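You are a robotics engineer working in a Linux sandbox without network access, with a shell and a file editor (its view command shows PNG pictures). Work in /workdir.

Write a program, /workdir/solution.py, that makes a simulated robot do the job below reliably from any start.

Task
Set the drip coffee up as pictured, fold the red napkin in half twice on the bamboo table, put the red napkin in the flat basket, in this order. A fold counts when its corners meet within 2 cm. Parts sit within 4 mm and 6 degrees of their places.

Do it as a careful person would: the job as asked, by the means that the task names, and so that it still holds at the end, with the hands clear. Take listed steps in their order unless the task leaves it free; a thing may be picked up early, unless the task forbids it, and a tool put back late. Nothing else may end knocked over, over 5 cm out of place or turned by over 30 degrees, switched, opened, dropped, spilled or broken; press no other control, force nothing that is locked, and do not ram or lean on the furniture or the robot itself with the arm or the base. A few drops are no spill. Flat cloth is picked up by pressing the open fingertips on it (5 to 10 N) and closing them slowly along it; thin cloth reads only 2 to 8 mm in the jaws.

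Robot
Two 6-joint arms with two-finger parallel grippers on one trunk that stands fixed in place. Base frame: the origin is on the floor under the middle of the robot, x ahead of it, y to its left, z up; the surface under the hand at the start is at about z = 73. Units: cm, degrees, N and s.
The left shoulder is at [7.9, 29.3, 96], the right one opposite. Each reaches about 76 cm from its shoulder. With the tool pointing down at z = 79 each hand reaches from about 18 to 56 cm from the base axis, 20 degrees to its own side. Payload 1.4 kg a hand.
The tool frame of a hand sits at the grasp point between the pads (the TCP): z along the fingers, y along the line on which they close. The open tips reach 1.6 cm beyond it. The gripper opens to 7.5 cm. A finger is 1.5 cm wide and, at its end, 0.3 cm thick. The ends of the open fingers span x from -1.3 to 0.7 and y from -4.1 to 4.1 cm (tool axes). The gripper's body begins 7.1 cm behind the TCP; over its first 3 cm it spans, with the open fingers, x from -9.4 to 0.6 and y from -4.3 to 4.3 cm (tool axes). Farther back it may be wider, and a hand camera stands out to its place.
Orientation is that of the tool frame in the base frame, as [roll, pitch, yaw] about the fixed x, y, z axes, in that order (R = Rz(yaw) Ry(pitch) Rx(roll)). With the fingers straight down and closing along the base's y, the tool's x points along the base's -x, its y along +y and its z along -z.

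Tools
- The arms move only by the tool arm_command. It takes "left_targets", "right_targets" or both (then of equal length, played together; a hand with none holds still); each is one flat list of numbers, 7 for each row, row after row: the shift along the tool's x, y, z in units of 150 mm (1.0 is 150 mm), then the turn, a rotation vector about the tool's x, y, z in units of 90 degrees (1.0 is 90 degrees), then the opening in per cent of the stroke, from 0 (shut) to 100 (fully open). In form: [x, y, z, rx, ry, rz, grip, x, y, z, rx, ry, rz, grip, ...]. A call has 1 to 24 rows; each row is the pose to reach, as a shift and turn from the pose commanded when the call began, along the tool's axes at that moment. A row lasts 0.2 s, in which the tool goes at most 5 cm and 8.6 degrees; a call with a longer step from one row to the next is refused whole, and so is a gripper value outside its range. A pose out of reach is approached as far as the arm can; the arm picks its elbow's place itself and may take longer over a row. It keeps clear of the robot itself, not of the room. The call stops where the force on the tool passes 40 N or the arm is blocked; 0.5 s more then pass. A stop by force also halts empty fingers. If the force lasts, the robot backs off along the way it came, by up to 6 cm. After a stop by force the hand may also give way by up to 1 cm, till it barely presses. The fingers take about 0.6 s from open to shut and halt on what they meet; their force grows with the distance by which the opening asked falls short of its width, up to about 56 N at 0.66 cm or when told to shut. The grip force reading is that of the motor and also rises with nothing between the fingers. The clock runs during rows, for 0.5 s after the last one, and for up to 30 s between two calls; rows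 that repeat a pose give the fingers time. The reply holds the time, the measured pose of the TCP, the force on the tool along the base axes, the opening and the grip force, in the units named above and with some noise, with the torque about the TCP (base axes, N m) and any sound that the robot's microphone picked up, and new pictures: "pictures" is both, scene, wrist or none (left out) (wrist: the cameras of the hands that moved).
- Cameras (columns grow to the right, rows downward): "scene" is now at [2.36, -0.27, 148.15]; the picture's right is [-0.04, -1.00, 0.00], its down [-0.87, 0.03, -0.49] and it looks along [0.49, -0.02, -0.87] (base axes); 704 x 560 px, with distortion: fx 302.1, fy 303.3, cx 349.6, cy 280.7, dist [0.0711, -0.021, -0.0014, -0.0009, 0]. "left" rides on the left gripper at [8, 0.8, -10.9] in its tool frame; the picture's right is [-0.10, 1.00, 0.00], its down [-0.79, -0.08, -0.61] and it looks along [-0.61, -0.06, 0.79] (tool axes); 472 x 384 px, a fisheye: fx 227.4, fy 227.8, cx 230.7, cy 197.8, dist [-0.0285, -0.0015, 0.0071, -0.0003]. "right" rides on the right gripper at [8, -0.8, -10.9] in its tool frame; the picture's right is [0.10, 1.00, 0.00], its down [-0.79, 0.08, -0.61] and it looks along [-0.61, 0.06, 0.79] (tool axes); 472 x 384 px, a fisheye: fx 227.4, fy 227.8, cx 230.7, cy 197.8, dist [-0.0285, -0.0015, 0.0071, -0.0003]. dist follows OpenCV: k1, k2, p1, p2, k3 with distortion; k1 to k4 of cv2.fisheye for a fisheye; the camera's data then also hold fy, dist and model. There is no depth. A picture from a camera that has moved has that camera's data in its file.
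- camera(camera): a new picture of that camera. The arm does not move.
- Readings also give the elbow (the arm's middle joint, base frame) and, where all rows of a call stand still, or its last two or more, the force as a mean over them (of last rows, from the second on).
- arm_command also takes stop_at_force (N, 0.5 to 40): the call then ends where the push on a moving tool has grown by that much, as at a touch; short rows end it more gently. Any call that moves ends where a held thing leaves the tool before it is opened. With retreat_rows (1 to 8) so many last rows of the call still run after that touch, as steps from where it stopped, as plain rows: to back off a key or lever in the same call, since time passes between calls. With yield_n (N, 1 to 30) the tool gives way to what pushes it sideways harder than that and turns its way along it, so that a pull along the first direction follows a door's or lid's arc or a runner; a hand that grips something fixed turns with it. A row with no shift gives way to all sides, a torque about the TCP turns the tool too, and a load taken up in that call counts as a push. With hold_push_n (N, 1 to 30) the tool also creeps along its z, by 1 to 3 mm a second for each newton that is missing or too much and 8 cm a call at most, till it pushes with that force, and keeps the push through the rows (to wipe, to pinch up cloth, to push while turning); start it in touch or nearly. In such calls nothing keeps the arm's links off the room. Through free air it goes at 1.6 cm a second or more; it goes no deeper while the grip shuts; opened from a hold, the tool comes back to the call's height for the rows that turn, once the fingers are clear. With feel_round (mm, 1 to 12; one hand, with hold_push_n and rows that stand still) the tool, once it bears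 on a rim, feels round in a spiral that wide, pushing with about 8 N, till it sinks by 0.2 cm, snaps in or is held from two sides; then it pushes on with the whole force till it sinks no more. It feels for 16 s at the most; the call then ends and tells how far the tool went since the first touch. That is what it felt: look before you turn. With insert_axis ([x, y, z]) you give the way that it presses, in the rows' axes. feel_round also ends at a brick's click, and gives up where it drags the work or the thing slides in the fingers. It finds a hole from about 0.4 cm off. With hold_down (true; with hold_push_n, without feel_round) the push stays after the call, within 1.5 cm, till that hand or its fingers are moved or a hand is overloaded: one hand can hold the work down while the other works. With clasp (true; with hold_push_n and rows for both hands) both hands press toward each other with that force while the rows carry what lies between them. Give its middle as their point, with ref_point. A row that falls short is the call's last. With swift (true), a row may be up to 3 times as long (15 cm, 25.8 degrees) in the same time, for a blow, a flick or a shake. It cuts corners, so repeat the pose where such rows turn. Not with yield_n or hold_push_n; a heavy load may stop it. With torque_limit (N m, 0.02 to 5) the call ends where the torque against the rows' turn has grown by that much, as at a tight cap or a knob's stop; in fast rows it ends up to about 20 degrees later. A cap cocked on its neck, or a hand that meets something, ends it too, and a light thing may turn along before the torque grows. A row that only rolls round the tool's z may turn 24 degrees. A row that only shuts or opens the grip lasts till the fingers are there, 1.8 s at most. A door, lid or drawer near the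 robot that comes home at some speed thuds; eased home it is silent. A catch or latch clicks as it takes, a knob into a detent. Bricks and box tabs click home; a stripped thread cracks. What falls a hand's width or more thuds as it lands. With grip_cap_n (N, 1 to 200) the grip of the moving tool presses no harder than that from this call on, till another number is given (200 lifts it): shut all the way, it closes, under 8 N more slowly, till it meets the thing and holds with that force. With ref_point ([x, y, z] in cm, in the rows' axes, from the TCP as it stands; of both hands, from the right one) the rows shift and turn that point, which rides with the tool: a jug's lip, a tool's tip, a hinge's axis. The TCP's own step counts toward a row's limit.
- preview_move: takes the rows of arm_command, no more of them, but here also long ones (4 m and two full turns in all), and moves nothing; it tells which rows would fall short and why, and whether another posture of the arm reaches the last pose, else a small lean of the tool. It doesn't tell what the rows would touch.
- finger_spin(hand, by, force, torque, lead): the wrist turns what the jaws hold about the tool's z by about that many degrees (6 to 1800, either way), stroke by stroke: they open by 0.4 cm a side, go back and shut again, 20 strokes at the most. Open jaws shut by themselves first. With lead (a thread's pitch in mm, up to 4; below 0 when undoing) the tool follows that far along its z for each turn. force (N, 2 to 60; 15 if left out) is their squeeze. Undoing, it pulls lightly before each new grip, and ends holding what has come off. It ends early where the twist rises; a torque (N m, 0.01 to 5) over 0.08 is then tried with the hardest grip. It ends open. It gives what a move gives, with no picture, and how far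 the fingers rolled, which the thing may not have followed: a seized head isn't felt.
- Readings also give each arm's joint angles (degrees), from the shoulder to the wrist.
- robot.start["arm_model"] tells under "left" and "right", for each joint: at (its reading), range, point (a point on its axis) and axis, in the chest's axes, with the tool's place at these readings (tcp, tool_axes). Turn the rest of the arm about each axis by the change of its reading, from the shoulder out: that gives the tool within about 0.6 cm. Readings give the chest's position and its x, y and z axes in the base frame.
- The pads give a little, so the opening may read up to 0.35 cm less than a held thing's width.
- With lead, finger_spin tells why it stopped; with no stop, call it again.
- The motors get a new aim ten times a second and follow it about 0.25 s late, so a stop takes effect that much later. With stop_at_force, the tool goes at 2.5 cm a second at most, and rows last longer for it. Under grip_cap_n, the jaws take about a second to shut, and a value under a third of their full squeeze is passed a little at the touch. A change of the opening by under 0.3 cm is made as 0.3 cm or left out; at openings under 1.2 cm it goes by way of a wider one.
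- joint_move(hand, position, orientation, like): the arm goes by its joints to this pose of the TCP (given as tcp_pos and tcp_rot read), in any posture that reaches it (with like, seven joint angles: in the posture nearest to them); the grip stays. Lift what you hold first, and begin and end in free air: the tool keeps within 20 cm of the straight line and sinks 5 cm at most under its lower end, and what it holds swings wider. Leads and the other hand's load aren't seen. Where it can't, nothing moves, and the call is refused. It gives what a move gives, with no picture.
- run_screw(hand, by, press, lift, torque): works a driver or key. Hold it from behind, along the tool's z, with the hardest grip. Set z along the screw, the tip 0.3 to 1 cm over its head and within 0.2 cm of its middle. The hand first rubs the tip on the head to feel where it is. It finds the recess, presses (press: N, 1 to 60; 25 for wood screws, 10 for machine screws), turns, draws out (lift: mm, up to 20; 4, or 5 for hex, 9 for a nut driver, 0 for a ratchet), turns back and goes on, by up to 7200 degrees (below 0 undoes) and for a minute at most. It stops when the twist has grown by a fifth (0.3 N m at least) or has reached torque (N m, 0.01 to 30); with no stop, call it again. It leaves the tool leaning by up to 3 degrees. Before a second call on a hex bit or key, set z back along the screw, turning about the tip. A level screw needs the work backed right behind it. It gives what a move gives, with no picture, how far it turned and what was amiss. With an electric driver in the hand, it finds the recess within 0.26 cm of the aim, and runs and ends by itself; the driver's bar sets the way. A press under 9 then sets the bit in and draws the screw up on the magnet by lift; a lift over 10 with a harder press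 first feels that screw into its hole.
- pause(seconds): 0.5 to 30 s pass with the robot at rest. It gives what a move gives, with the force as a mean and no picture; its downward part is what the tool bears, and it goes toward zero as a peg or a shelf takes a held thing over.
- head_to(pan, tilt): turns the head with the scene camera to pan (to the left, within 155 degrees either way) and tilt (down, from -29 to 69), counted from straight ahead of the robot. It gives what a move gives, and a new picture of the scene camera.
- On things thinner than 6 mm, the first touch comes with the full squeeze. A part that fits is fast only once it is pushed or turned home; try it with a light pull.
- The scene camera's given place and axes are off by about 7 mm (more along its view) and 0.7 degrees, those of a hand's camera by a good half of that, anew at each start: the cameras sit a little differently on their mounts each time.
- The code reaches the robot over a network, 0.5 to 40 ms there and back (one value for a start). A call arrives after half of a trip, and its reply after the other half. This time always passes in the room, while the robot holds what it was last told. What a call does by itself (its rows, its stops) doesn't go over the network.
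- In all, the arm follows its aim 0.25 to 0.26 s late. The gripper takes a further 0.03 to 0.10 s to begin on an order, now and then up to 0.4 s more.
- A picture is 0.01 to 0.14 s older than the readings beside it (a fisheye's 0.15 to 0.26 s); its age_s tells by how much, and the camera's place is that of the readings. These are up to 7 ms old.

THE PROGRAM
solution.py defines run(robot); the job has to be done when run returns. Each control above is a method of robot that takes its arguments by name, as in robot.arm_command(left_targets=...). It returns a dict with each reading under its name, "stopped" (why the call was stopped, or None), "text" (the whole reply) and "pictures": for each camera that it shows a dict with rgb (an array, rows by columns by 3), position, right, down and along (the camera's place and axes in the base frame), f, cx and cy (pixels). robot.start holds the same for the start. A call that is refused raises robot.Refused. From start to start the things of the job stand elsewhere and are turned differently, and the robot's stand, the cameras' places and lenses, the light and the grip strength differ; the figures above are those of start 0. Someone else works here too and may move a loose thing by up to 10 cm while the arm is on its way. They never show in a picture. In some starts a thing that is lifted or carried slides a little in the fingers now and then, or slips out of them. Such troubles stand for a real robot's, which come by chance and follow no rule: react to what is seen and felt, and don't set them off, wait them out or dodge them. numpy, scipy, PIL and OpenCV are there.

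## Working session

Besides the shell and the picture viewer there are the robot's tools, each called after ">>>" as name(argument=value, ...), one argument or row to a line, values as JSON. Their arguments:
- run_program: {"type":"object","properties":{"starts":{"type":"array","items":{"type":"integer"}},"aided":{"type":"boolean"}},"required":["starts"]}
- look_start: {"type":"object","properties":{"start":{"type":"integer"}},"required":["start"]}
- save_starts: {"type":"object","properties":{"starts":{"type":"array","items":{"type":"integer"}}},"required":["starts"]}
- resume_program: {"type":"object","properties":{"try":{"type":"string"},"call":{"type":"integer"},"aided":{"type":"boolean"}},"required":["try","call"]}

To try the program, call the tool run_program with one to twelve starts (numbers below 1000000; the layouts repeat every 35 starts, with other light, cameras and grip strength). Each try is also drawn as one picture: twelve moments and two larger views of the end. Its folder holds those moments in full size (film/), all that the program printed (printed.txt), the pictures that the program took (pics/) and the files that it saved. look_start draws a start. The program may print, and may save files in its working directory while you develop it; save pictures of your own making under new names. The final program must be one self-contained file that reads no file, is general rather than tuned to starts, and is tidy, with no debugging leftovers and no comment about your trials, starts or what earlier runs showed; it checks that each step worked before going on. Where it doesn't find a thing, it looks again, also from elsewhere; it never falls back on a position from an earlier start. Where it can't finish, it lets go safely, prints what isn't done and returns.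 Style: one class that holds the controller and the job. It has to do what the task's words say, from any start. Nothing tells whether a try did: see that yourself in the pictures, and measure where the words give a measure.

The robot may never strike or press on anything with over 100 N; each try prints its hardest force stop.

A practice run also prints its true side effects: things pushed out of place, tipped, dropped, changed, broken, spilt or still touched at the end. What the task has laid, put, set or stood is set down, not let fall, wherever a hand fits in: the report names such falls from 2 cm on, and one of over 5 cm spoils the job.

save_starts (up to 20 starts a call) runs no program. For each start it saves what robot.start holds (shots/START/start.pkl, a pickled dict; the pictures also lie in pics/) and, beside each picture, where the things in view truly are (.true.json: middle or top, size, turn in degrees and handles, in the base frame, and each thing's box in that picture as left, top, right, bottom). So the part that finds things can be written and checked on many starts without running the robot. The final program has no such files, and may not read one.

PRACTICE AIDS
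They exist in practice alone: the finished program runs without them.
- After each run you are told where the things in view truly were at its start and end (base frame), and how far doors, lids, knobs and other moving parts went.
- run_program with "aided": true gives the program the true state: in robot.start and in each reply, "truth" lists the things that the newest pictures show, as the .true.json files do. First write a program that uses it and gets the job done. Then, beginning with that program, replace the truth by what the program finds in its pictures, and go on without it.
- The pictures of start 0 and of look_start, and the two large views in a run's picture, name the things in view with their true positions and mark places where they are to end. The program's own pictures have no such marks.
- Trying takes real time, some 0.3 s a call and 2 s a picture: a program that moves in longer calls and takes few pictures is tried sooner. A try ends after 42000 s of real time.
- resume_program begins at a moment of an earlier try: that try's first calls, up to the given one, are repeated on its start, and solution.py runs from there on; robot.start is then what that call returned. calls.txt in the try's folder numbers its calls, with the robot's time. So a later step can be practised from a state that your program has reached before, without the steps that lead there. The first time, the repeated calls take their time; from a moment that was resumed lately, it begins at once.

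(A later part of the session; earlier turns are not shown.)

```bash
cd /workdir; cat src/70_napkin.py
```

```text
    # ------------------------------------------------------------ the napkin

    def find_napkin(self):
        """Looks the table over and finds the napkin; returns its length along its yaw and its width."""
        self.survey()
        picture, eye = self.pictures['scene'], self.eye('scene')
        spots = cloth_spots(picture, eye)
        if len(spots) * PITCH ** 2 < 100:
            raise RuntimeError('not found: napkin')
        self.corners, frame = cloth_corners(spots, self.yaw)
        self.cloth, self.yaw = spots[::7], heading(frame[:2, 0])
        self.edge = self.edge or table_edge(picture, eye, frame[1, 3])
        return np.ptp(carry(invert(frame), spots)[:, :2], axis=0)

    def fit_open_napkin(self):
        for quarter in range(4):
            yaw = heading(self.corners[2:].sum(0) - self.corners[:2].sum(0)) + 90 * quarter
            self.put('napkin', flat_frame(self.cloth.mean(0), yaw), [0.5, 0.5, 0.02, 0.1, 0.1, 2])
            if self.see('scene', 'napkin'):
                self.corners = np.roll(carry(self.pose('napkin'), CORNERS), quarter, 0)
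                return
        del self.anchor['napkin']

    def spot_corner(self, hand, frame, side, within):
        """The shift that puts a frame on a corner in a hand's last picture, or None. The cloth lies toward x and side."""
        picture, eye = self.pictures[hand], self.eye(hand)
        spots = carry(invert(frame), cloth_spots(picture, eye))[:, :2] * [1, side]
        spots = spots[(abs(spots - 1.5) < within + 2).all(1)]
        if len(spots) < 40:
            return None
        corner = spots[np.argmin(spots.sum(1))]
        for axis in (0, 1):
            along = spots[abs(spots[:, 1 - axis] - corner[1 - axis] - 1.3) < 0.7]
            corner[axis] = np.quantile(along[:, axis], 0.02) if len(along) else corner[axis]
        found = frame @ shift(corner[0], side * corner[1])
        around = carry(invert(eye) @ found, [[x, side * y, 0] for x, y in itertools.product((-0.9, 0, 1), repeat=2)])
        if abs(corner).max() < within and sample(picture['clear'], project(picture, around)).min() > 0.9:
            return (found - frame)[:3, 3]
        return None

    def spot_side(self, hand, frame, _, within):
        """Does the same for the middle of a side of the folded napkin."""
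        x, y, _ = carry(invert(frame), cloth_spots(self.pictures[hand], self.eye(hand))).T
        if np.sum((x < 8) & (abs(y) < 2.5)) * PITCH ** 2 < 10:
            return None
        middle = np.array([np.quantile(x[abs(y) < 2.5], 0.01), np.quantile(y[x < 8], [0.01, 0.99]).mean()])
        return frame[:3, :2] @ middle if abs(middle).max() < within else None

    def track(self, frames, doubts, side, hem=True):
        """Corrects the hands' frames on their corners; a corner not yet seen moves with the other."""
        spot = self.spot_corner if hem else self.spot_side
        steps = {hand: spot(hand, frames[hand], side * SIDE[hand], doubt) for hand, doubt in doubts.items()}
        for (hand, step), other in zip(steps.items(), reversed(steps.values())):
            if step is not None:
                frames[hand], doubts[hand] = shift(*step) @ frames[hand], max(doubts[hand] / 2, 1.5)
            elif other is not None and doubts[hand] > 3:
                frames[hand] = shift(*other) @ frames[hand]
            else:
                doubts[hand] = min(1.5 * doubts[hand], 6)

    def lead(self, *aims, level=(), upright=10, onward=(0, 0, 0), **options):
        """Moves the hands' fingertips through spots, each hand tilted so that it has room there and a step onward."""
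        ways = {hand: [] for hand in aims[0]}
        for aim in aims:
            tools, tilts = ease(aim, self.poses(), self.tilts, level, self.tools(), 0, upright, onward)
            self.tilts.update(tilts)
            for hand, way in ways.items():
                way.append(self.reading_for(hand, tools[hand]))
        if not self.glide(ways, **options):
            for hand in ways:
                self.settle(hand)
            self.glide({hand: way[-1:] for hand, way in ways.items()}, **options)
            if self.reading['stopped'] or max(norm((tools[hand] - self.tool(hand))[:3, 3]) for hand in ways) > 3:
                raise RuntimeError('the arms did not get to where they were sent')
        return tools

    def press(self, ways, shares, force):
        """Presses open fingers down and rolls each hand until both bear, the one toward its way the more by a share."""
        rolls, steps = dict.fromkeys(ways, 0.0), dict.fromkeys(ways, 1.2)
        for tries in range(V['levels']):
            rows = {}
            for hand, roll in rolls.items():
                tips = shift(*carry(self.aim[hand], TIPS)) @ turn(2, heading(ways[hand]))
                rows[hand] = [(tips @ turn(1, roll) @ invert(tips) @ self.aim[hand], self.gap[hand])] * (5 if tries else 10)
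            self.play(rows, hold_push_n=force)
            for hand, before in rolls.items():
                miss = shares[hand] - self.lever(hand, ways[hand]) / (self.gap[hand] / 2)
                steps[hand] = max(steps[hand] * (0.6 if miss * before < 0 else 1), 0.3)
                rolls[hand] = np.sign(miss) * steps[hand] * (miss < -0.5 or miss > 0.5 and steps[hand] > 0.3)
            self.levelled(ways, rolls)
            if not any(rolls.values()):
                break
        for hand in (hand for hand, roll in rolls.items() if shares[hand] and not roll):
            self.learn(lambda x: self.on_table(hand, ways[hand], x), hand)

    def on_table(self, hand, way, x):
        """The misfit of a pressed hand whose finger toward way stands on the cloth, and the other on the table."""
        tool = self.tool(hand, x)
        roll = np.degrees(tool[2, 1]) * np.sign(tool[:3, 1] @ way)
        return np.array([(carry(tool, TIPS)[2] - TABLE - 0.05) / 0.25, (roll - 1.3) / 1.0])

    def lever(self, hand, way):
        """How far toward way from the middle of the fingertips the table bears on them."""
        push = np.array(self.reading[hand + '_force'])
        moment = 100 * np.array(self.reading[hand + '_moment']) - np.cross(self.tool(hand)[:3, :3] @ TIPS, push)
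        return moment @ np.cross(way, [0, 0, 1]) / max(push[2], 3)

    def levelled(self, *args):
        pass

    def holds_cloth(self, hand):
        return self.gap[hand] == 0 and 0.07 < self.reading[hand + '_finger_gap'] < 2.0 and not self.load(hand)

    def pinch(self, frames, facings, spots, layers, upright=10, retries=2):
        """Gathers cloth between the fingers and lifts it a little. Returns where in their frames the hands hold it.

        Each hand has a frame on a corner, with x into the cloth, and a spot in it. There its inner finger stands, while
        the outer one sweeps up the hem from the table.
        """
        def aim(hand):
            return carry(frames[hand], [spots[hand][0] - wide / 2, spots[hand][1], 0]), heading(ways[hand]) + 90 * facings[hand]

        def over(hand, z):
            (spot, yaw), (swing, lean, _) = aim(hand), self.tilts[hand]
            back = z * np.tan(np.radians(lean)) + 0.012 * lean
            return tips_pose(spot + carry(turn(2, yaw + swing), [-back, 0, z]), yaw + swing, lean, -(1 + 0.8 * layers) * facings[hand])

        def tilt(guesses):
            self.tilts.update(ease({hand: aim(hand) for hand in frames}, self.poses(), guesses, frames, self.tools(), wide, upright)[1])

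        def closing(hand, start, gap):
            pose, gap = gathering(self.aim[hand], ways[hand], start, gap, V['thick'][layers // 2], V['follow'])
            drift = V['drift'] * (layers == 2) * (0.6 + 2.4 * np.tan(np.radians(self.tilts[hand][1]))) * (start - gap) / wide
            return shift(*carry(turn(2, aim(hand)[1]), [-drift, 0, 0])) @ pose, gap

        height, wide, ways = 0.5 * layers - 0.3, V['gap1'] if layers < 4 else V['deep3'] + V['wide4'], {hand: frame[:3, 0] for hand, frame in frames.items()}
        doubts = dict.fromkeys(frames, 4 if layers == 1 else 5)
        tilt(None)
        for hand in frames:
            self.travel(hand, over(hand, 9), gap=wide, look=True)
        for z in (height + 4, height + 1):
            self.track(frames, doubts, 1, layers < 4)
            tilt(self.tilts)
            self.glide({hand: [self.reading_for(hand, over(hand, z))] for hand in frames}, speed=2.0, look=True)
        self.anchor.pop('napkin', None)
        self.track(frames, doubts, 1, layers < 4)
        if max(doubts.values()) >= 6:
            raise RuntimeError("the napkin's corner is not where it was")
        for hand, _ in itertools.product(frames, range(2)):
            if norm((over(hand, height + 0.7) - self.tool(hand))[:2, 3]) > 0.2:
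                self.nudge(hand, over(hand, height + 0.7))
        held = {hand: spots[hand] + (carry(self.tool(hand), TIPS) - carry(over(hand, height + 0.7), TIPS)) @ frame[:3, :2]
                for hand, frame in frames.items()}
        self.press(ways, dict.fromkeys(frames, V['share'][layers // 2]), V['force'])
        self.pressed(frames, held, spots, V['force'])
        for _ in range(4):
            starts = {hand: self.reading[hand + '_finger_gap'] for hand in frames}
            shares = [*np.linspace(1, 0, int(max(starts.values()) / 0.35) + 2)[1:], 0, 0]
            if self.play({hand: [closing(hand, start, start * share) for share in shares] for hand, start in starts.items()}, look=True, hold_push_n=V['force']):
                break
        self.rise(frames, 3, 0)
        empty = {hand: frame for hand, frame in frames.items() if not self.holds_cloth(hand)}
        if empty and not retries:
            raise RuntimeError('the fingers did not catch the napkin')
        return held | self.pinch(empty, facings, spots, layers, upright, retries - 1) if empty else held

    def pressed(self, frames, held, deep, force):
        self.play({hand: [(self.aim[hand], self.gap[hand])] for hand in frames}, look=True, hold_push_n=force)

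    def near_corners(self):
        """A frame in the middle of the near side with x along the napkin, and like frames on that side's ends."""
        yaw = heading(self.corners[2:].sum(0) - self.corners[:2].sum(0))
        return flat_frame(self.corners[:2].mean(0), yaw), {hand: flat_frame(corner, yaw) for hand, corner in zip(SIDE, self.corners)}

    def align(self, tools):
        for (hand, goal), _ in itertools.product(tools.items(), range(2)):
            if abs(goal - self.tool(hand))[:3, 3].max() > 0.25:
                self.nudge(hand, goal)

    def slacken(self, frames):
        """Shifts the hands' frames toward each other, by more than the taut cloth holds the hands back."""
        way = turn(2, heading(carry(self.tool('left'), TIPS) - carry(self.tool('right'), TIPS)))[:3, 0]
        pull = np.mean([side * way @ (self.read(hand) - self.aim[hand])[:3, 3] for hand, side in SIDE.items()])
        for hand, side in SIDE.items():
            frames[hand] = shift(*side * way * (pull + V['slack']) * (pull > 0.15)) @ frames[hand]

    def open_toward(self, moves, opening):
        """Opens the fingers while each hand makes a small move."""
        shares = [*np.linspace(0, 1, int(4 + max(map(norm, moves.values()))) + 1)[1:], 1]
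        if not self.play({hand: [(shift(*move * share) @ self.aim[hand], opening * share) for share in shares] for hand, move in moves.items()}, look=True):
            self.play({hand: [(self.aim[hand], opening)] * 3 for hand in moves}, look=True)

    def rise(self, hands, height, gap=None, back=0.0):
        """Lifts hands, and draws them back along their lean by a share of the height."""
        self.glide({hand: [shift(*self.aim[hand][:2, 2] * -back * height, height) @ self.aim[hand]] for hand in hands}, gap=gap, speed=1.5, look=True)
        for hand in hands:
            self.settle(hand)

    def touch(self, aims, onward, gap=0.0, roll=0.0):
        """Presses fingertips on the cloth at spots, the hands leaning as little as lets them move onward."""
        ends = {hand: (spot + onward, yaw) for hand, (spot, yaw) in aims.items()}
        self.tilts.update(ease(ends, self.poses(), None, aims, self.tools(), 3, V['lean4'])[1])
        for z in (6, 2.2):
            poses = {}
            for hand, (spot, yaw) in aims.items():
                swing, lean, _ = self.tilts[hand]
                poses[hand] = tips_pose(spot + carry(turn(2, yaw + swing), [-z * np.tan(np.radians(lean)), 0, z]), yaw + swing, lean, roll)
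            self.glide({hand: [self.reading_for(hand, pose)] for hand, pose in poses.items()}, gap=gap, speed=2.0, look=z < 3)
        self.align(poses)
        self.play({hand: [(self.aim[hand], gap)] * 10 for hand in aims}, look=True, hold_push_n=V['force2'])

    def smooth(self, hand, corner, inset, facing):
        """Strokes a creased hem flat toward a corner, a frame with x into the cloth.

        One finger holds the cloth down while the other, a little higher, opens over the hem.
        """
        way, start, lift = corner[:3, 0], V['gap4'], V['lift4']
        spot = carry(corner, [V['behind'] - start / 2, inset, 0])
        self.touch({hand: (spot, heading(way) + 90 * facing)}, -3 * way, start, facing * np.degrees(lift / (start + 0.3)))
        gaps = np.minimum(np.arange(start + 0.4, V['behind'] + V['past'] + 0.8, 0.4), V['behind'] + V['past'])
        self.play({hand: [gathering(self.aim[hand], way, start, gap, -lift, V['follow4']) for gap in gaps]}, look=True, hold_push_n=V['force2'])

    def slide(self, aims, way):
        """Presses shut fingers on the napkin and draws it over the table."""
        self.touch(aims, way)
        self.glide({hand: [shift(*way) @ self.aim[hand]] for hand in aims}, speed=0.8, hold_push_n=V['force2'])
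        self.rise(aims, 8)
        self.corners += way

    def draw_back(self, facings, width):
        """Slides the napkin away from the table's edge and the trunk until there is room to pinch its near hem."""
        start = self.near_corners()[0]
        way = start[:3, 0] * (max(self.edge + V['room1'], V['near1']) - self.corners[:2, 0].min())
        if way[0] > 1.5:
            self.anchor.pop('napkin', None)
            for hand, pose in ease(line_aims(start, 11, 12, width + 4, facings), self.poses())[0].items():
                self.travel(hand, pose, gap=0)
            self.slide(line_aims(start, 13, 0, width, facings), way)

    def first_fold(self):
        """Lifts the napkin by its near corners, lays its lower half down and the upper half back on it."""
        def aims(frame, x, z):
            return line_aims(frame, x, z, width, facings)

        def over(x, z):
            return {hand: (carry(frame, [V['hold1'][hand == 'right'] + x, held[hand][1] + V['bias1'][hand == 'right'], z]), heading(site[:2, 0]) + 90)
                    for hand, frame in ends.items()}

        self.fit_open_napkin()
        self.draw_back({'left': -0.5, 'right': 0.5}, 22)
        facings, site = {'left': 1, 'right': 1}, strip_site(self.poses(), self.edge, self.corners[:, 1].max())
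        start, frames = self.near_corners()
        lean = ease(line_aims(site, 4, 3, 27.5, facings), self.poses(), None, SIDE)[1]['left'][1]
        spots = {hand: (V['deep1'], SIDE[hand] * inset) for hand, inset in zip(SIDE, V['inset1'])}
        held = self.pinch(frames, facings, spots, 1, np.clip(lean - 5, 10, V['up1']))
        width, hang = norm(self.corners[0] - self.corners[1]) + held['left'][1] - held['right'][1], SQUARE - 2.6
        self.lead(aims(start, 4, 6), aims(start, 7, 17), aims(start, 9, hang + 2), speed=2.0, look=True)
        self.lead(*(aims(blend(start @ shift(9), site @ shift(-2), share), 0, hang + 2) for share in (0.25, 0.5, 0.75, 1)), speed=2.0, look=True)
        self.lead(aims(site, 3.5, hang - 3), aims(site, 10, hang - 10), aims(site, 17, hang - 17), speed=1.5, look=True)
        ends = {hand: site @ shift(y=-SIDE[hand] * SQUARE / 2) for hand in SIDE}
        doubts = dict.fromkeys(SIDE, 6)
        for x, z in (*V['way1'], (0, V['low1'])):
            self.track(ends, doubts, 1)
            self.lead(over(x, z), level=SIDE if z < 5 else (), speed=1.5, look=True)
        self.slacken(ends)
        self.align(self.lead(over(0, V['low1']), level=SIDE, speed=1.0))
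        self.open_toward(dict.fromkeys(SIDE, -site[:3, 0] * V['fore1']), V['open1'])
        self.retire(SIDE, 6, ['right'])
        self.park('right')
        self.yaw = heading(site[:2, 1])
        self.flatten({'left': ends['right'] @ turn(2, 90)})

    def flatten(self, frames):
        """Strokes along the crease that the first fold's pinch has left at the strip's near corner."""
        doubts = {'left': 4}
        for z in (9, 5):
            spot = carry(frames['left'], [3, -1.5, z])
            self.travel('left', ease({'left': (spot, heading(frames['left'][:2, 0]) - 90)}, self.poses(), None, SIDE, self.tools())[0]['left'], gap=5, look=True)
            self.track(frames, doubts, 1)
        self.smooth('left', frames['left'], -V['inset4'], -1)
        self.rise(['left'], 7)

    def take_open_corner(self, frame):
        """Pinches the strip's two loose layers. Where they stand across the jaws and keep them open, it lays them flat again."""
        frames = {'left': frame}
        held = self.pinch(frames, {'left': -1}, {'left': (V['deep2'], -V['inset2'][0])}, 2, V['up2'][0])
        if self.reading['left_finger_gap'] < V['wedge']:
            return held
        self.open_toward({'left': -frame[:3, 0] * V['fore1']}, V['open1'])
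        self.rise(['left'], 6)
        self.flatten(frames)
        raise RuntimeError("the fingers did not catch both of the napkin's layers")

    def second_fold(self):
        """Lifts the strip's near end over to its far end."""
        def over(x, z, hands=SIDE):
            return {hand: (carry(ends[hand], [V['land'] - x, V['wide2'] * (hand == 'right') - held[hand][1] - V['out2'], z]),
                           heading(start[:2, 0]) + 90 * facings[hand]) for hand in hands}

        def follow():
            """Keeps track of the far corner, which the upper half may drag along; tells how far it has gone ahead."""
            before, doubts['left'] = ends['left'], max(doubts['left'], 2.5)
            self.track(ends, doubts, -1)
            ends['right'] = ends['left']
            return way @ (ends['left'] - before)[:3, 3]

        facings = {'left': -1, 'right': 1}
        self.draw_back({'left': -0.5}, 0)
        start, frames = self.near_corners()
        held = self.take_open_corner(frames['left'])
        self.go('left', tips_pose([*carry(self.tool('left'), TIPS)[:2], TABLE + V['wait2']], heading(start[:2, 0]) - 90, V['lean2']), speed=2.0)
        held |= self.pinch({'right': frames['right']}, facings, {'right': (V['deep2'], V['inset2'][1])}, 2, V['up2'][1])
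        back = max(self.corners[2:, 0].mean() - max(V['far'], self.edge + 18), 0)
        ends = dict.fromkeys(SIDE, flat_frame(self.corners[3] - back * start[:3, 0], heading(start[:2, 0]) + 180))
        way = start[:3, 0]
        doubts, style = {'left': 7}, dict(level=['left'], upright=V['up3'], onward=way * V['fore2'])
        self.lead(over(V['land'] - 24.8, 6), speed=1.5, look=True)
        self.lead(over(V['land'] - 20.8, 10), over(V['land'] - 14.3, 11), **style, speed=1.5, look=True)
        for first in (0, 1):
            for x, z in (*V['way2'][first:], (0, V['low2'])):
                follow()
                self.lead(over(x, z), **style, speed=1.5, look=True)
            if follow() < V['again']:
                break
        self.slacken(ends)
        self.align(self.lead(over(0, V['low2'], ['right']), **style, speed=1.5, look=True))
        self.open_toward({'right': way * V['fore2']}, V['open2'])
        self.retire(['right'], 7)
        self.align(self.lead(over(0, V['low4'], ['left']), **{**style, 'upright': V['up4']}, speed=1.5, look=True))
        self.open_toward({'left': way * V['fore4'] + [0, 0, V['rise4']]}, V['open4'])
        self.rise(['left'], 6)
        self.smooth('left', ends['left'], V['inset4'], 1)
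        self.retire(['left'], 7)

    def fold(self):
        """Folds the napkin until its outline is that of four layers."""
        for _ in range(3):
            length, width = self.find_napkin()
            if max(length, width) < 21:
                return
            if length < 26 or 21 < width < 26:
                break
            (self.first_fold if width > 21 else self.second_fold)()
        raise RuntimeError('the napkin does not lie fit for folding')

    def retire(self, hands, height, leaving=None):
        """Takes hands up off the cloth, and then those that are leaving toward their own sides."""
        self.rise(hands, height, back=0.5)
        aims = {}
        for hand in hands if leaving is None else leaving:
            spot, yaw = carry(self.tool(hand), TIPS), heading(-self.tool(hand)[:2, 0])
            aims[hand] = np.array([0.55 * spot[0] + 16, spot[1] - V['aside'] * SIDE[hand], TABLE + 17]), 0.6 * yaw
        if aims:
            self.lead(aims)

    def swivel(self, start, end):
        """Slides and turns the folded napkin from one frame to another under the left hand's open fingertips."""
        def way(yaw, z=0.0):
            frames = (blend(start, end, share) for share in np.linspace(0, 1, 5))
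            return [tips_pose(carry(frame, [0, 0, z]), heading(frame[:2, 0]) + yaw, V['lean5']) for frame in frames]

        poses, gap = self.poses(), V['gap5']
        yaw = min(range(-180, 180, 10), key=lambda yaw: sum(norm(strains('left', pose, gap, poses)) + 0.01 * abs(joints('left', pose)[5]) for pose in way(yaw)))
        self.travel('left', way(yaw, 7)[0], gap=gap, look=True)
        self.go('left', way(yaw, 2.5)[0], speed=2.0)
        for share in np.linspace(0, 1, V['stages'] + 1)[1:]:
            self.press({'left': self.tool('left')[:3, 1] * [1, 1, 0]}, {'left': 0}, V['force5'])
            before = blend(start, end, share - 1 / V['stages'])
            steps = (blend(start, end, share - rest / V['stages']) for rest in (0.5, 0))
            self.go('left', *(step @ invert(before) @ self.tool('left') for step in steps), speed=V['speed5'], look=True, hold_push_n=V['force5'])
        self.retire(['left'], 7)
        self.yaw += 0.8 * untwist(invert(start) @ end)[5]

    def lane(self):
        """How far ahead the folded napkin passes between the table's edge and the server."""
        nearest = carry(self.pose('server'), [[x, y, 0] for x in (-6.4, 6.4) for y in (-4.7, 4.7)])[:, 0].min() - 2
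        return max(min(self.pose('basket')[0, 3], nearest - V['lane'], 45), self.edge + 10)

    def line_up(self):
        """Brings the folded napkin into its lane, within the right hand's reach and with its last fold ahead."""
        x = self.lane()
        for _ in range(3):
            start = flat_frame(self.cloth.mean(0), self.yaw)
            end = flat_frame([x, max(30 - np.sqrt(49 ** 2 - (x - 6) ** 2), -5)], V['yaw5'])
            if norm((end - start)[:3, 3]) < 5 and abs(untwist(invert(start) @ end)[5]) < 25:
                return
            self.swivel(start, end)
            self.find_napkin()

    def draw_into_basket(self):
        """Draws the folded napkin by the middle of its last fold over the table and the basket's rim."""
        def trail(frame, x, z):
            return {'right': (carry(frame, [x, 0, z]), heading(frame[:2, 0]) + 90)}

        spine = self.near_corners()[0]
        self.pinch({'right': spine}, {'right': -1}, {'right': (V['deep3'], 0.5)}, 4)
        start, basket = flat_frame(carry(self.tool('right'), TIPS), heading(spine[:2, 0]) + 180), self.pose('basket')
        end = flat_frame(basket[:3, 3], (heading(basket[:2, 0]) + 45) % 90 - 135)
        gate = flat_frame([self.lane(), min(end[1, 3] + V['gate'], start[1, 3] - 3)], -90)
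        across = carry(invert(end), gate[:3, 3])[1]
        rim = flat_frame(carry(end, [-10, 0.3 * across, 0]), heading(end[:2, 0]) - 1.5 * across)
        end = end @ shift(y=-0.1 * across)
        self.lead(trail(start, 2, V['high4']), trail(gate, 0, V['high4']), trail(rim, 0, V['high5']), speed=V['speed3'], look=True)
        self.lead(trail(end, -2, V['high5']), trail(end, V['end3'] - 0.7, V['high5'] - 2.5), speed=V['speed3'], look=True)
        self.align(self.lead(trail(end, V['end3'], V['low3']), level=['right'], speed=1.0, look=True))
        self.open_toward({'right': end[:3, 0] * V['fore3']}, V['open3'])
        self.rise(['right'], 8)
        self.yaw = heading(end[:2, 0]) + 180

    def share_in_basket(self):
        self.find_napkin()
        return np.mean(abs(carry(invert(self.pose('basket')), self.cloth)[:, :2]).max(1) < 11)

    def stow(self):
        if self.share_in_basket() < 0.1:
            self.line_up()
            self.draw_into_basket()
        if self.share_in_basket() < 0.9:
            raise RuntimeError('the napkin does not lie in the basket')
```

```bash
cd /workdir; cat src/50_class.py
```

```text
# ---------------------------------------------------------------- the controller and the job

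# The filter's blocks of six numbers, each with its mean and standard deviation at the start. A joint's
# error is an offset, a sag under its load, a lag behind its last motion, and a play that any move renews.
ARM_ERRORS = {'offset': ([0] * 6, [1.5, 1.5, 1.5, 2, 2, 3]),
              'sag': ([0, 0.03, 0.1, 0.8, 0.8, 0], [0, 0.12, 0.25, 0.7, 0.7, 0.2]),
              'lag': ([0.12, 0.03, 0.03, 0, 0.05, 0.05], [0.06, 0.05, 0.06, 0.06, 0.07, 0.05]),
              'play': ([0] * 6, [0.07, 0.08, 0.1, 0.2, 0.25, 0.15]),
              'mount': ([0] * 6, [0.25, 0.25, 0.45, 0.4, 0.4, 0.4])}
BLOCKS = {'scene': ([0] * 6, [0.7, 0.7, 1.0, 0.7, 0.7, 0.7]), 'glance': ([0] * 6, [0.08] * 6),
          **{(hand, kind): prior for hand in SIDE for kind, prior in ARM_ERRORS.items()},
          **{name: ([0] * 6, [0] * 6) for name in (*RINGS, 'napkin')}}
SLOT = {key: slice(6 * i, 6 * i + 6) for i, key in enumerate(BLOCKS)}
# The share of a thing's edges that a picture has to show for it to count as seen.
SEEN = {'server': 0.47, 'phin': 0.5, 'lid': 0.55, 'tea': 0.5, 'press': 0.5, 'pot': 0.45, 'tumbler': 0.4,
        'basket': 0.45, 'napkin': 0.55}
# The score that a search's find has to reach.
FOUND = {'server': 0.5, 'phin': 0.35, 'lid': 0.45, 'tea': 0.18, 'press': 0.38, 'pot': 0.25, 'tumbler': 0.24, 'basket': 0.38}


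class Job:
    """A step that can't be done raises RuntimeError; the job then lets go, looks again and tries anew."""

    def __init__(self, robot):
        self.robot, self.reading = robot, robot.start
        self.x = np.concatenate([mean for mean, _ in BLOCKS.values()]).astype(float)
        self.spread = np.diag(np.concatenate([sigma for _, sigma in BLOCKS.values()]) ** 2)
        self.anchor, self.holder, self.fixtures, self.missed = {}, {}, {'table': shift(z=TABLE)}, set(FOUND)
        self.aim = {hand: self.read(hand) for hand in SIDE}
        self.gap = {hand: self.reading[hand + '_finger_gap'] for hand in SIDE}
        self.q = {hand: joints(hand, self.read(hand)) for hand in SIDE}
        self.loads = {hand: joint_loads(hand, self.q[hand]) for hand in SIDE}
        self.sense = {hand: np.zeros(6) for hand in SIDE}
        self.mount = {hand: invert(self.read(hand)) @ camera_pose(robot.start['pictures'][hand]) for hand in SIDE}
        self.pictures, self.placed, self.adrift, self.tilts = {}, [], set(), {}
        self.cloth = self.corners = self.edge = self.origin = None
        self.yaw = 0.0

    # ------------------------------------------------------------ the belief

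    def read(self, hand):
        roll, pitch, yaw = self.reading[hand + '_tcp_rot']
        return shift(*self.reading[hand + '_tcp_pos']) @ turn(2, yaw) @ turn(1, pitch) @ turn(0, roll)

    def joint_errors(self, hand, x, loads):
        offset, sag, lag, play = (x[SLOT[hand, kind]] for kind in ('offset', 'sag', 'lag', 'play'))
        return offset + sag * loads - lag * self.sense[hand] + play

    def tool(self, hand, x=None):
        """Where the hand truly is."""
        x = self.x if x is None else x
        return links(hand, self.q[hand] + self.joint_errors(hand, x, self.loads[hand]))[-1]

    def tools(self):
        return {hand: self.tool(hand) for hand in SIDE}

    def reading_for(self, hand, pose):
        """What the hand reads when it truly is at pose."""
        q = joints(hand, pose)
        q -= self.joint_errors(hand, self.x, joint_loads(hand, q))
        return links(hand, np.clip(q, JOINT_LOW + 1, JOINT_HIGH - 1))[-1]

    def eye(self, camera, x=None):
        x = self.x if x is None else x
        if camera == 'scene':
            return self.pictures['scene']['pose'] @ twist(x[SLOT['scene']] + x[SLOT['glance']])
        return self.tool(camera, x) @ self.mount[camera] @ twist(x[SLOT[camera, 'mount']])

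    def pose(self, name, x=None):
        x = self.x if x is None else x
        local = self.anchor[name] @ twist(x[SLOT[name]])
        return self.tool(self.holder[name], x) @ local if self.holder.get(name) else local

    def poses(self):
        return {**self.fixtures, **{name: self.pose(name) for name in self.anchor}}

    def columns(self, *owners):
        """The filter's entries that belong to these things, hands or cameras."""
        owners += ('glance',) * ('scene' in owners) + tuple(self.holder.get(owner) for owner in owners)
        return [i for key, slot in SLOT.items() if (key if isinstance(key, str) else key[0]) in owners
                for i in range(slot.start, slot.stop)]

    def learn(self, miss, *owners):
        """Updates the filter with the knowledge that miss(x) is a standard normal error."""
        prior = self.x
        for _ in range(3):
            value, slope = derive(miss, self.x, self.columns(*owners))
            gain = np.linalg.solve(slope @ self.spread @ slope.T + np.eye(len(value)), slope @ self.spread).T
            before, self.x = self.x, prior - gain @ (value - slope @ (self.x - prior))
            if abs(self.x - before).max() < 0.3:
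                break
        rest = np.eye(len(prior)) - gain @ slope
        self.spread = rest @ self.spread @ rest.T + gain @ gain.T

    def forget(self, key, kept, sigma):
        """Keeps only a share of what is known of a block, and adds new doubt."""
        slot, kept = SLOT[key], np.broadcast_to(kept, 6)
        self.x[slot] *= kept
        self.spread[slot] *= kept[:, None]
        self.spread[:, slot] *= kept
        self.spread[slot, slot] += np.diag(np.square(sigma))

    def put(self, name, pose, sigma):
        self.anchor[name], self.holder[name] = pose, None
        self.forget(name, 0, sigma)

    def loosen(self, name, slide, angle):
        """Allows for a thing's having moved: over its support, or between the pads."""
        if self.holder[name]:
            lever = invert(self.anchor[name]) @ shift(*PAD)
            slope = derive(lambda v: untwist(lever @ twist(v) @ invert(lever)), np.zeros(6), range(6))[1]
            slope *= [slide, 0.005, slide, angle / 10, angle, angle / 10]
            self.spread[SLOT[name], SLOT[name]] += slope @ slope.T
        elif self.pose(name)[2, 3] > TABLE + 0.6:
            self.forget(name, 1, [slide / 2, slide / 2, slide / 2, angle, angle, 0])
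        else:
            self.forget(name, 1, [slide, slide, 0, 0, 0, angle])

    def hand_over(self, name, holder):
        """Lets a thing ride with a hand from now on, or with none."""
        def local(x):
            return (invert(self.tool(holder, x)) if holder else np.eye(4)) @ self.pose(name, x)

        anchor, change = local(self.x), np.eye(len(self.x))
        change[SLOT[name]] = derive(lambda x: untwist(invert(anchor) @ local(x)), self.x, self.columns(name, holder))[1]
        self.spread = change @ self.spread @ change.T
        self.x[SLOT[name]] = 0
        self.anchor[name], self.holder[name] = anchor, holder

    def note(self, reply):
        self.reading = reply
        for hand in SIDE:
            q = joints(hand, self.read(hand))
            moved, self.q[hand] = q - self.q[hand], q
            if abs(moved).max() > 0.12:
                self.loads[hand] = joint_loads(hand, q)
                self.sense[hand] = np.clip(self.sense[hand] + moved / 0.2, -1, 1)
                kept = np.exp(-abs(moved) / 1.0 - 0.1)
                self.forget((hand, 'play'), kept, np.sqrt(1 - kept ** 2) * ARM_ERRORS['play'][1])
                self.forget((hand, 'offset'), 1, np.full(6, 0.015 * np.sqrt(abs(moved).max())))
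                for name in (name for name, holder in self.holder.items() if holder == hand):
                    self.loosen(name, 0.02 + 0.003 * abs(moved).max(), 0.2 + 0.03 * abs(moved).max())

    # ------------------------------------------------------------ looking

    def develop(self, camera, picture):
        picture = self.pictures[camera] = dict(picture, planes=colour_planes(picture['rgb']))
        if camera == 'scene':
            picture.update(pose=camera_pose(picture), clear=np.ones(picture['planes'].shape[:2], np.float32))
            self.forget('glance', 0, BLOCKS['glance'][1])
        else:
            tool = invert(self.eye(camera)) @ self.tool(camera)
            picture['clear'] = hand_mask(picture, tool, self.reading[camera + '_finger_gap'])
        picture['tint'] = table_tint(picture)
        return picture

    def register(self, picture, relative, edges_at, enough, *owners):
        """Fits edges whose pose in the camera's frame is relative(x), and learns from them if enough are found."""
        guess = relative(self.x)
        slope = derive(lambda x: untwist(invert(guess) @ relative(x)), self.x, self.columns(*owners))[1]
        spread = slope @ self.spread @ slope.T
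        pose, share, evidence = fit_edges(picture, guess, spread, edges_at)
        if enough - 0.15 < share < enough + 0.15:
            freer = fit_edges(picture, guess, 5 * spread, edges_at)
            if freer[1] > share + 0.25:
                pose, share, evidence = freer
        if share >= enough:
            self.learn(lambda x: evidence[0] @ untwist(invert(pose) @ relative(x)) - evidence[1], *owners)
        return share >= enough

    def see_fingers(self, hand, picture):
        """Learns from the fingers' outline how the camera sits on the hand."""
        picture = dict(picture, planes=colour_planes(picture['rgb']), clear=np.ones(picture['rgb'].shape[:2], 'f4'))
        edges = finger_edges(self.reading[hand + '_finger_gap'])
        return self.register(picture, lambda x: invert(self.mount[hand] @ twist(x[SLOT[hand, 'mount']])),
                             lambda _: edges, 0.6, hand)

    def see(self, camera, name):
        """Looks for a thing in a camera's last picture: True if seen, False if it isn't there, None if unsure."""
        picture, eye, poses = self.pictures[camera], self.eye(camera), self.poses()

        def edges_at(pose):
            edges = unhidden_edges(name, {**poses, name: eye @ pose}, eye[:3, 3])
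            if len(edges) == 0:
                return edges
            return edges[sample(picture['clear'], project(picture, carry(pose, edges[:, :3]))) > 0.9]

        def relative(x):
            return invert(self.eye(camera, x)) @ self.pose(name, x)

        guess = relative(self.x)
        shown, whole = len(edges_at(guess)), len(thing_edges(name, invert(guess)[:3, 3]))
        if shown < max(10, 0.3 * whole):
            return None
        if self.register(picture, relative, edges_at, SEEN[name], camera, name):
            return True
        if name in self.placed or self.sunk(name) or shown < 0.6 * whole and not self.holder[name]:
            return None
        spread = self.spread.copy()
        self.loosen(name, 0.8, 6)
        if self.register(picture, relative, edges_at, SEEN[name] + 0.1, camera, name):
            return True
        self.spread = spread
        return False

    def observe(self, camera, picture):
        """Updates the belief from a picture."""
        self.develop(camera, picture)
        for name in SEEN:
            seen = self.see(camera, name) if name in self.anchor else None
            if seen is not None:
                self.missed = self.missed - {name} if seen else self.missed | {name}

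    def search(self, camera, strictness=1.0):
        """Searches the table in a camera's last picture for the missed things; tells whether all are found."""
        for name in FOUND:
            if name not in self.missed or self.holder.get(name):
                continue
            others = {other: self.pose(other) for other in self.anchor.keys() - self.missed - set(self.placed)}
            for score, pose in find_on_table(self.pictures[camera], self.eye(camera), name):
                middle = np.append(carry(pose, [0, 0, 0.6]), 1.0)
                if score > FOUND[name] * strictness and middle[0] > (self.edge or 0) - 3 and all(
                        distance(middle, *other) > 0 for other in others.items() if other[0] in FOUND):
                    self.put(name, pose, [1, 1, 0.02, 0.1, 0.1, 3])
                    if self.see(camera, name) or strictness == 1:
                        self.missed.discard(name)
                        break
            for part in self.placed if name == 'server' else []:
                self.put(part, seat(part, self.poses()), [0.5, 0.5, 0.1, 1.5, 1.5, 0])
        return not self.missed & {name for name in FOUND if not self.holder.get(name)}

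    def survey(self):
        """Parks the hands and finds what is not where it was thought to be: with the scene camera, then with a hand's."""
        for pan, tilt, aside in ((-6, 58, 0), (-14, 62, 5), (4, 54, 8)):
            for hand in sorted(SIDE, key=lambda hand: self.read(hand)[0, 3]):
                self.park(hand, aside)
            self.note(self.robot.head_to(pan=pan, tilt=tilt))
            self.observe('scene', self.reading['pictures']['scene'])
            if self.search('scene'):
                return
        for x, y in [] if self.load('right') else itertools.product((28, 42), (-35, -18, 0)):
            self.travel('right', tool_pose([x, y, 96], heading(outward('right', [x, y]))), look=True)
            if self.search('right', 0.7):
                return
        raise RuntimeError('not found: ' + ', '.join(sorted(self.missed)))

    # ------------------------------------------------------------ moving

    def play(self, rows, look=False, **options):
        """Sends rows of (commanded pose, opening in cm) for one or both hands; tells whether all of them ran."""
        count = len(next(iter(rows.values())))
        for first in range(0, count, 24):
            targets = {}
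            for hand, line in rows.items():
                back = invert(self.aim[hand])
                targets[hand + '_targets'] = [
                    float(value) for pose, gap in line[first:first + 24]
                    for value in (*untwist(back @ pose) / np.repeat([15, 90], 3), np.clip(100 * gap / STROKE, 0, 100))]
            last = first + 24 >= count
            self.note(self.robot.arm_command(pictures='wrist' if look and last else 'none', **targets, **options))
            cut = self.reading['stopped'] or 'out of reach' in self.reading['text']
            for hand, line in rows.items():
                self.aim[hand], self.gap[hand] = line[first:first + 24][-1]
                if cut or 'hold_push_n' in options:
                    self.aim[hand] = self.read(hand)
                    self.adrift.add(hand)
            for name, holder in self.holder.items():
                if holder and self.gap[holder] == 0 and not self.holds(holder, GRIPS[name][0]):
                    self.hand_over(name, None)
                    self.put(name, shift(*self.pose(name)[:2, 3], TABLE), [2, 2, 0.02, 0.1, 0.1, 3])
                    self.missed.add(name)
                    raise RuntimeError(f'the {name} slipped out of the fingers')
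            if cut:
                return False
        for hand in rows if look else []:
            self.observe(hand, self.reading['pictures'][hand])
        return True

    def settle(self, hand):
        """Makes the commanded pose known again after a call that left it unknown. For free air only."""
        if hand in self.adrift:
            self.aim[hand] = self.read(hand)
            with contextlib.suppress(self.robot.Refused):
                self.note(self.robot.joint_move(hand=hand, position=self.reading[hand + '_tcp_pos'],
                                                orientation=self.reading[hand + '_tcp_rot'],
                                                like=self.reading[hand + '_joint angles']))
                self.adrift.discard(hand)

    def glide(self, ways, gap=None, speed=3.0, look=False, rest=0, **options):
        """Moves hands together through commanded poses, easing into and out of each."""
        rows = {hand: [] for hand in ways}
        for leg in range(len(next(iter(ways.values())))):
            ends = {hand: ([self.aim[hand]] + way)[leg:leg + 2] for hand, way in ways.items()}
            if all(abs(a - b).max() < 1e-3 for a, b in ends.values()):
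                continue
            cruise = max(steps_between(a, b, speed, 2.7 * speed) for a, b in ends.values())
            pace = np.minimum(1, (np.minimum(np.arange(cruise + 2), np.arange(cruise + 2)[::-1]) + 1) / 3)
            pace = pace if cruise > 1 else np.ones(1)
            for hand, (a, b) in ends.items():
                rows[hand] += [blend(a, b, share) for share in np.cumsum(pace) / pace.sum()]
        for hand, line in rows.items():
            line += [ways[hand][-1]] * max(rest, 2 * look, len(line) == 0)
        return self.play({hand: [(pose, self.gap[hand] if gap is None else gap) for pose in line]
                          for hand, line in rows.items()}, look, **options)

    def go(self, hand, *poses, **options):
        """Moves a hand through true poses."""
        return self.glide({hand: [self.reading_for(hand, pose) for pose in poses]}, **options)

    def nudge(self, hand, pose, wiggle=0.0, **options):
        """Corrects a hand by what it lacks of a true pose nearby, so that friction is made up for.

        The command never lies more than a light push under the hand. A wiggle circles round it on the way.
        """
        wanted = self.reading_for(hand, pose)
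        lead = untwist(invert(wanted) @ self.aim[hand] @ invert(self.tool(hand)) @ pose)
        lead *= np.repeat([min(1, 1.0 / (norm(lead[:3]) + 1e-9)), min(1, 1.0 / (norm(lead[3:]) + 1e-9))], 3)
        aim = wanted @ twist(lead)
        aim[2, 3] = max(aim[2, 3], self.read(hand)[2, 3] - 1.1)
        if wiggle:
            phases = np.linspace(0, np.pi, 22)
            way = [shift(*wiggle * np.sin(a) ** 0.5 * turn(2, np.degrees(6 * a))[:2, 0]) @ aim for a in phases[:-1]]
            return self.play({hand: [(pose, self.gap[hand]) for pose in way + [aim] * 3]}, **options)
        return self.glide({hand: [aim]}, **{'speed': 0.7, **options})

    def load(self, hand):
        for name, holder in self.holder.items():
            if holder == hand:
                return name, invert(self.tool(hand)) @ self.pose(name)
        return None

    def travel(self, hand, goal, spared=(), **options):
        """Takes a hand to a true pose, over whatever stands between."""
        gap = max(self.reading[hand + '_finger_gap'], options.get('gap') or 0)
        way, _ = plan_route(hand, self.tools(), goal, gap, self.poses(), spared, self.load(hand))
        if hand in self.adrift or options.get('gap', STROKE) < gap - 0.1:
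            self.go(hand, way.pop(0))
            self.settle(hand)
        if not self.go(hand, *way, **options):
            raise RuntimeError('the arm did not get to where it was sent')

    def park(self, hand, aside=0):
        """Takes a hand out of the scene camera's way; what it holds stays upright."""
        goal = tool_pose([22 - aside / 2, -(41 + aside) * SIDE[hand], 100], -20 * SIDE[hand])
        if self.load(hand):
            lean = np.degrees(np.arccos(-self.tool(hand)[2, 2]))
            goal = tool_pose([28, -(50 + aside) * SIDE[hand], 93], -40 * SIDE[hand], lean)
        if norm((self.tool(hand) - goal)[:3, 3]) > 3.5:
            self.travel(hand, goal)

    def fingers(self, hand, gap, rows=3, **options):
        line = [(self.aim[hand], value) for value in np.linspace(self.reading[hand + '_finger_gap'], gap, rows + 1)[1:]]
        return self.play({hand: line + line[-1:] * 2}, **options)
```

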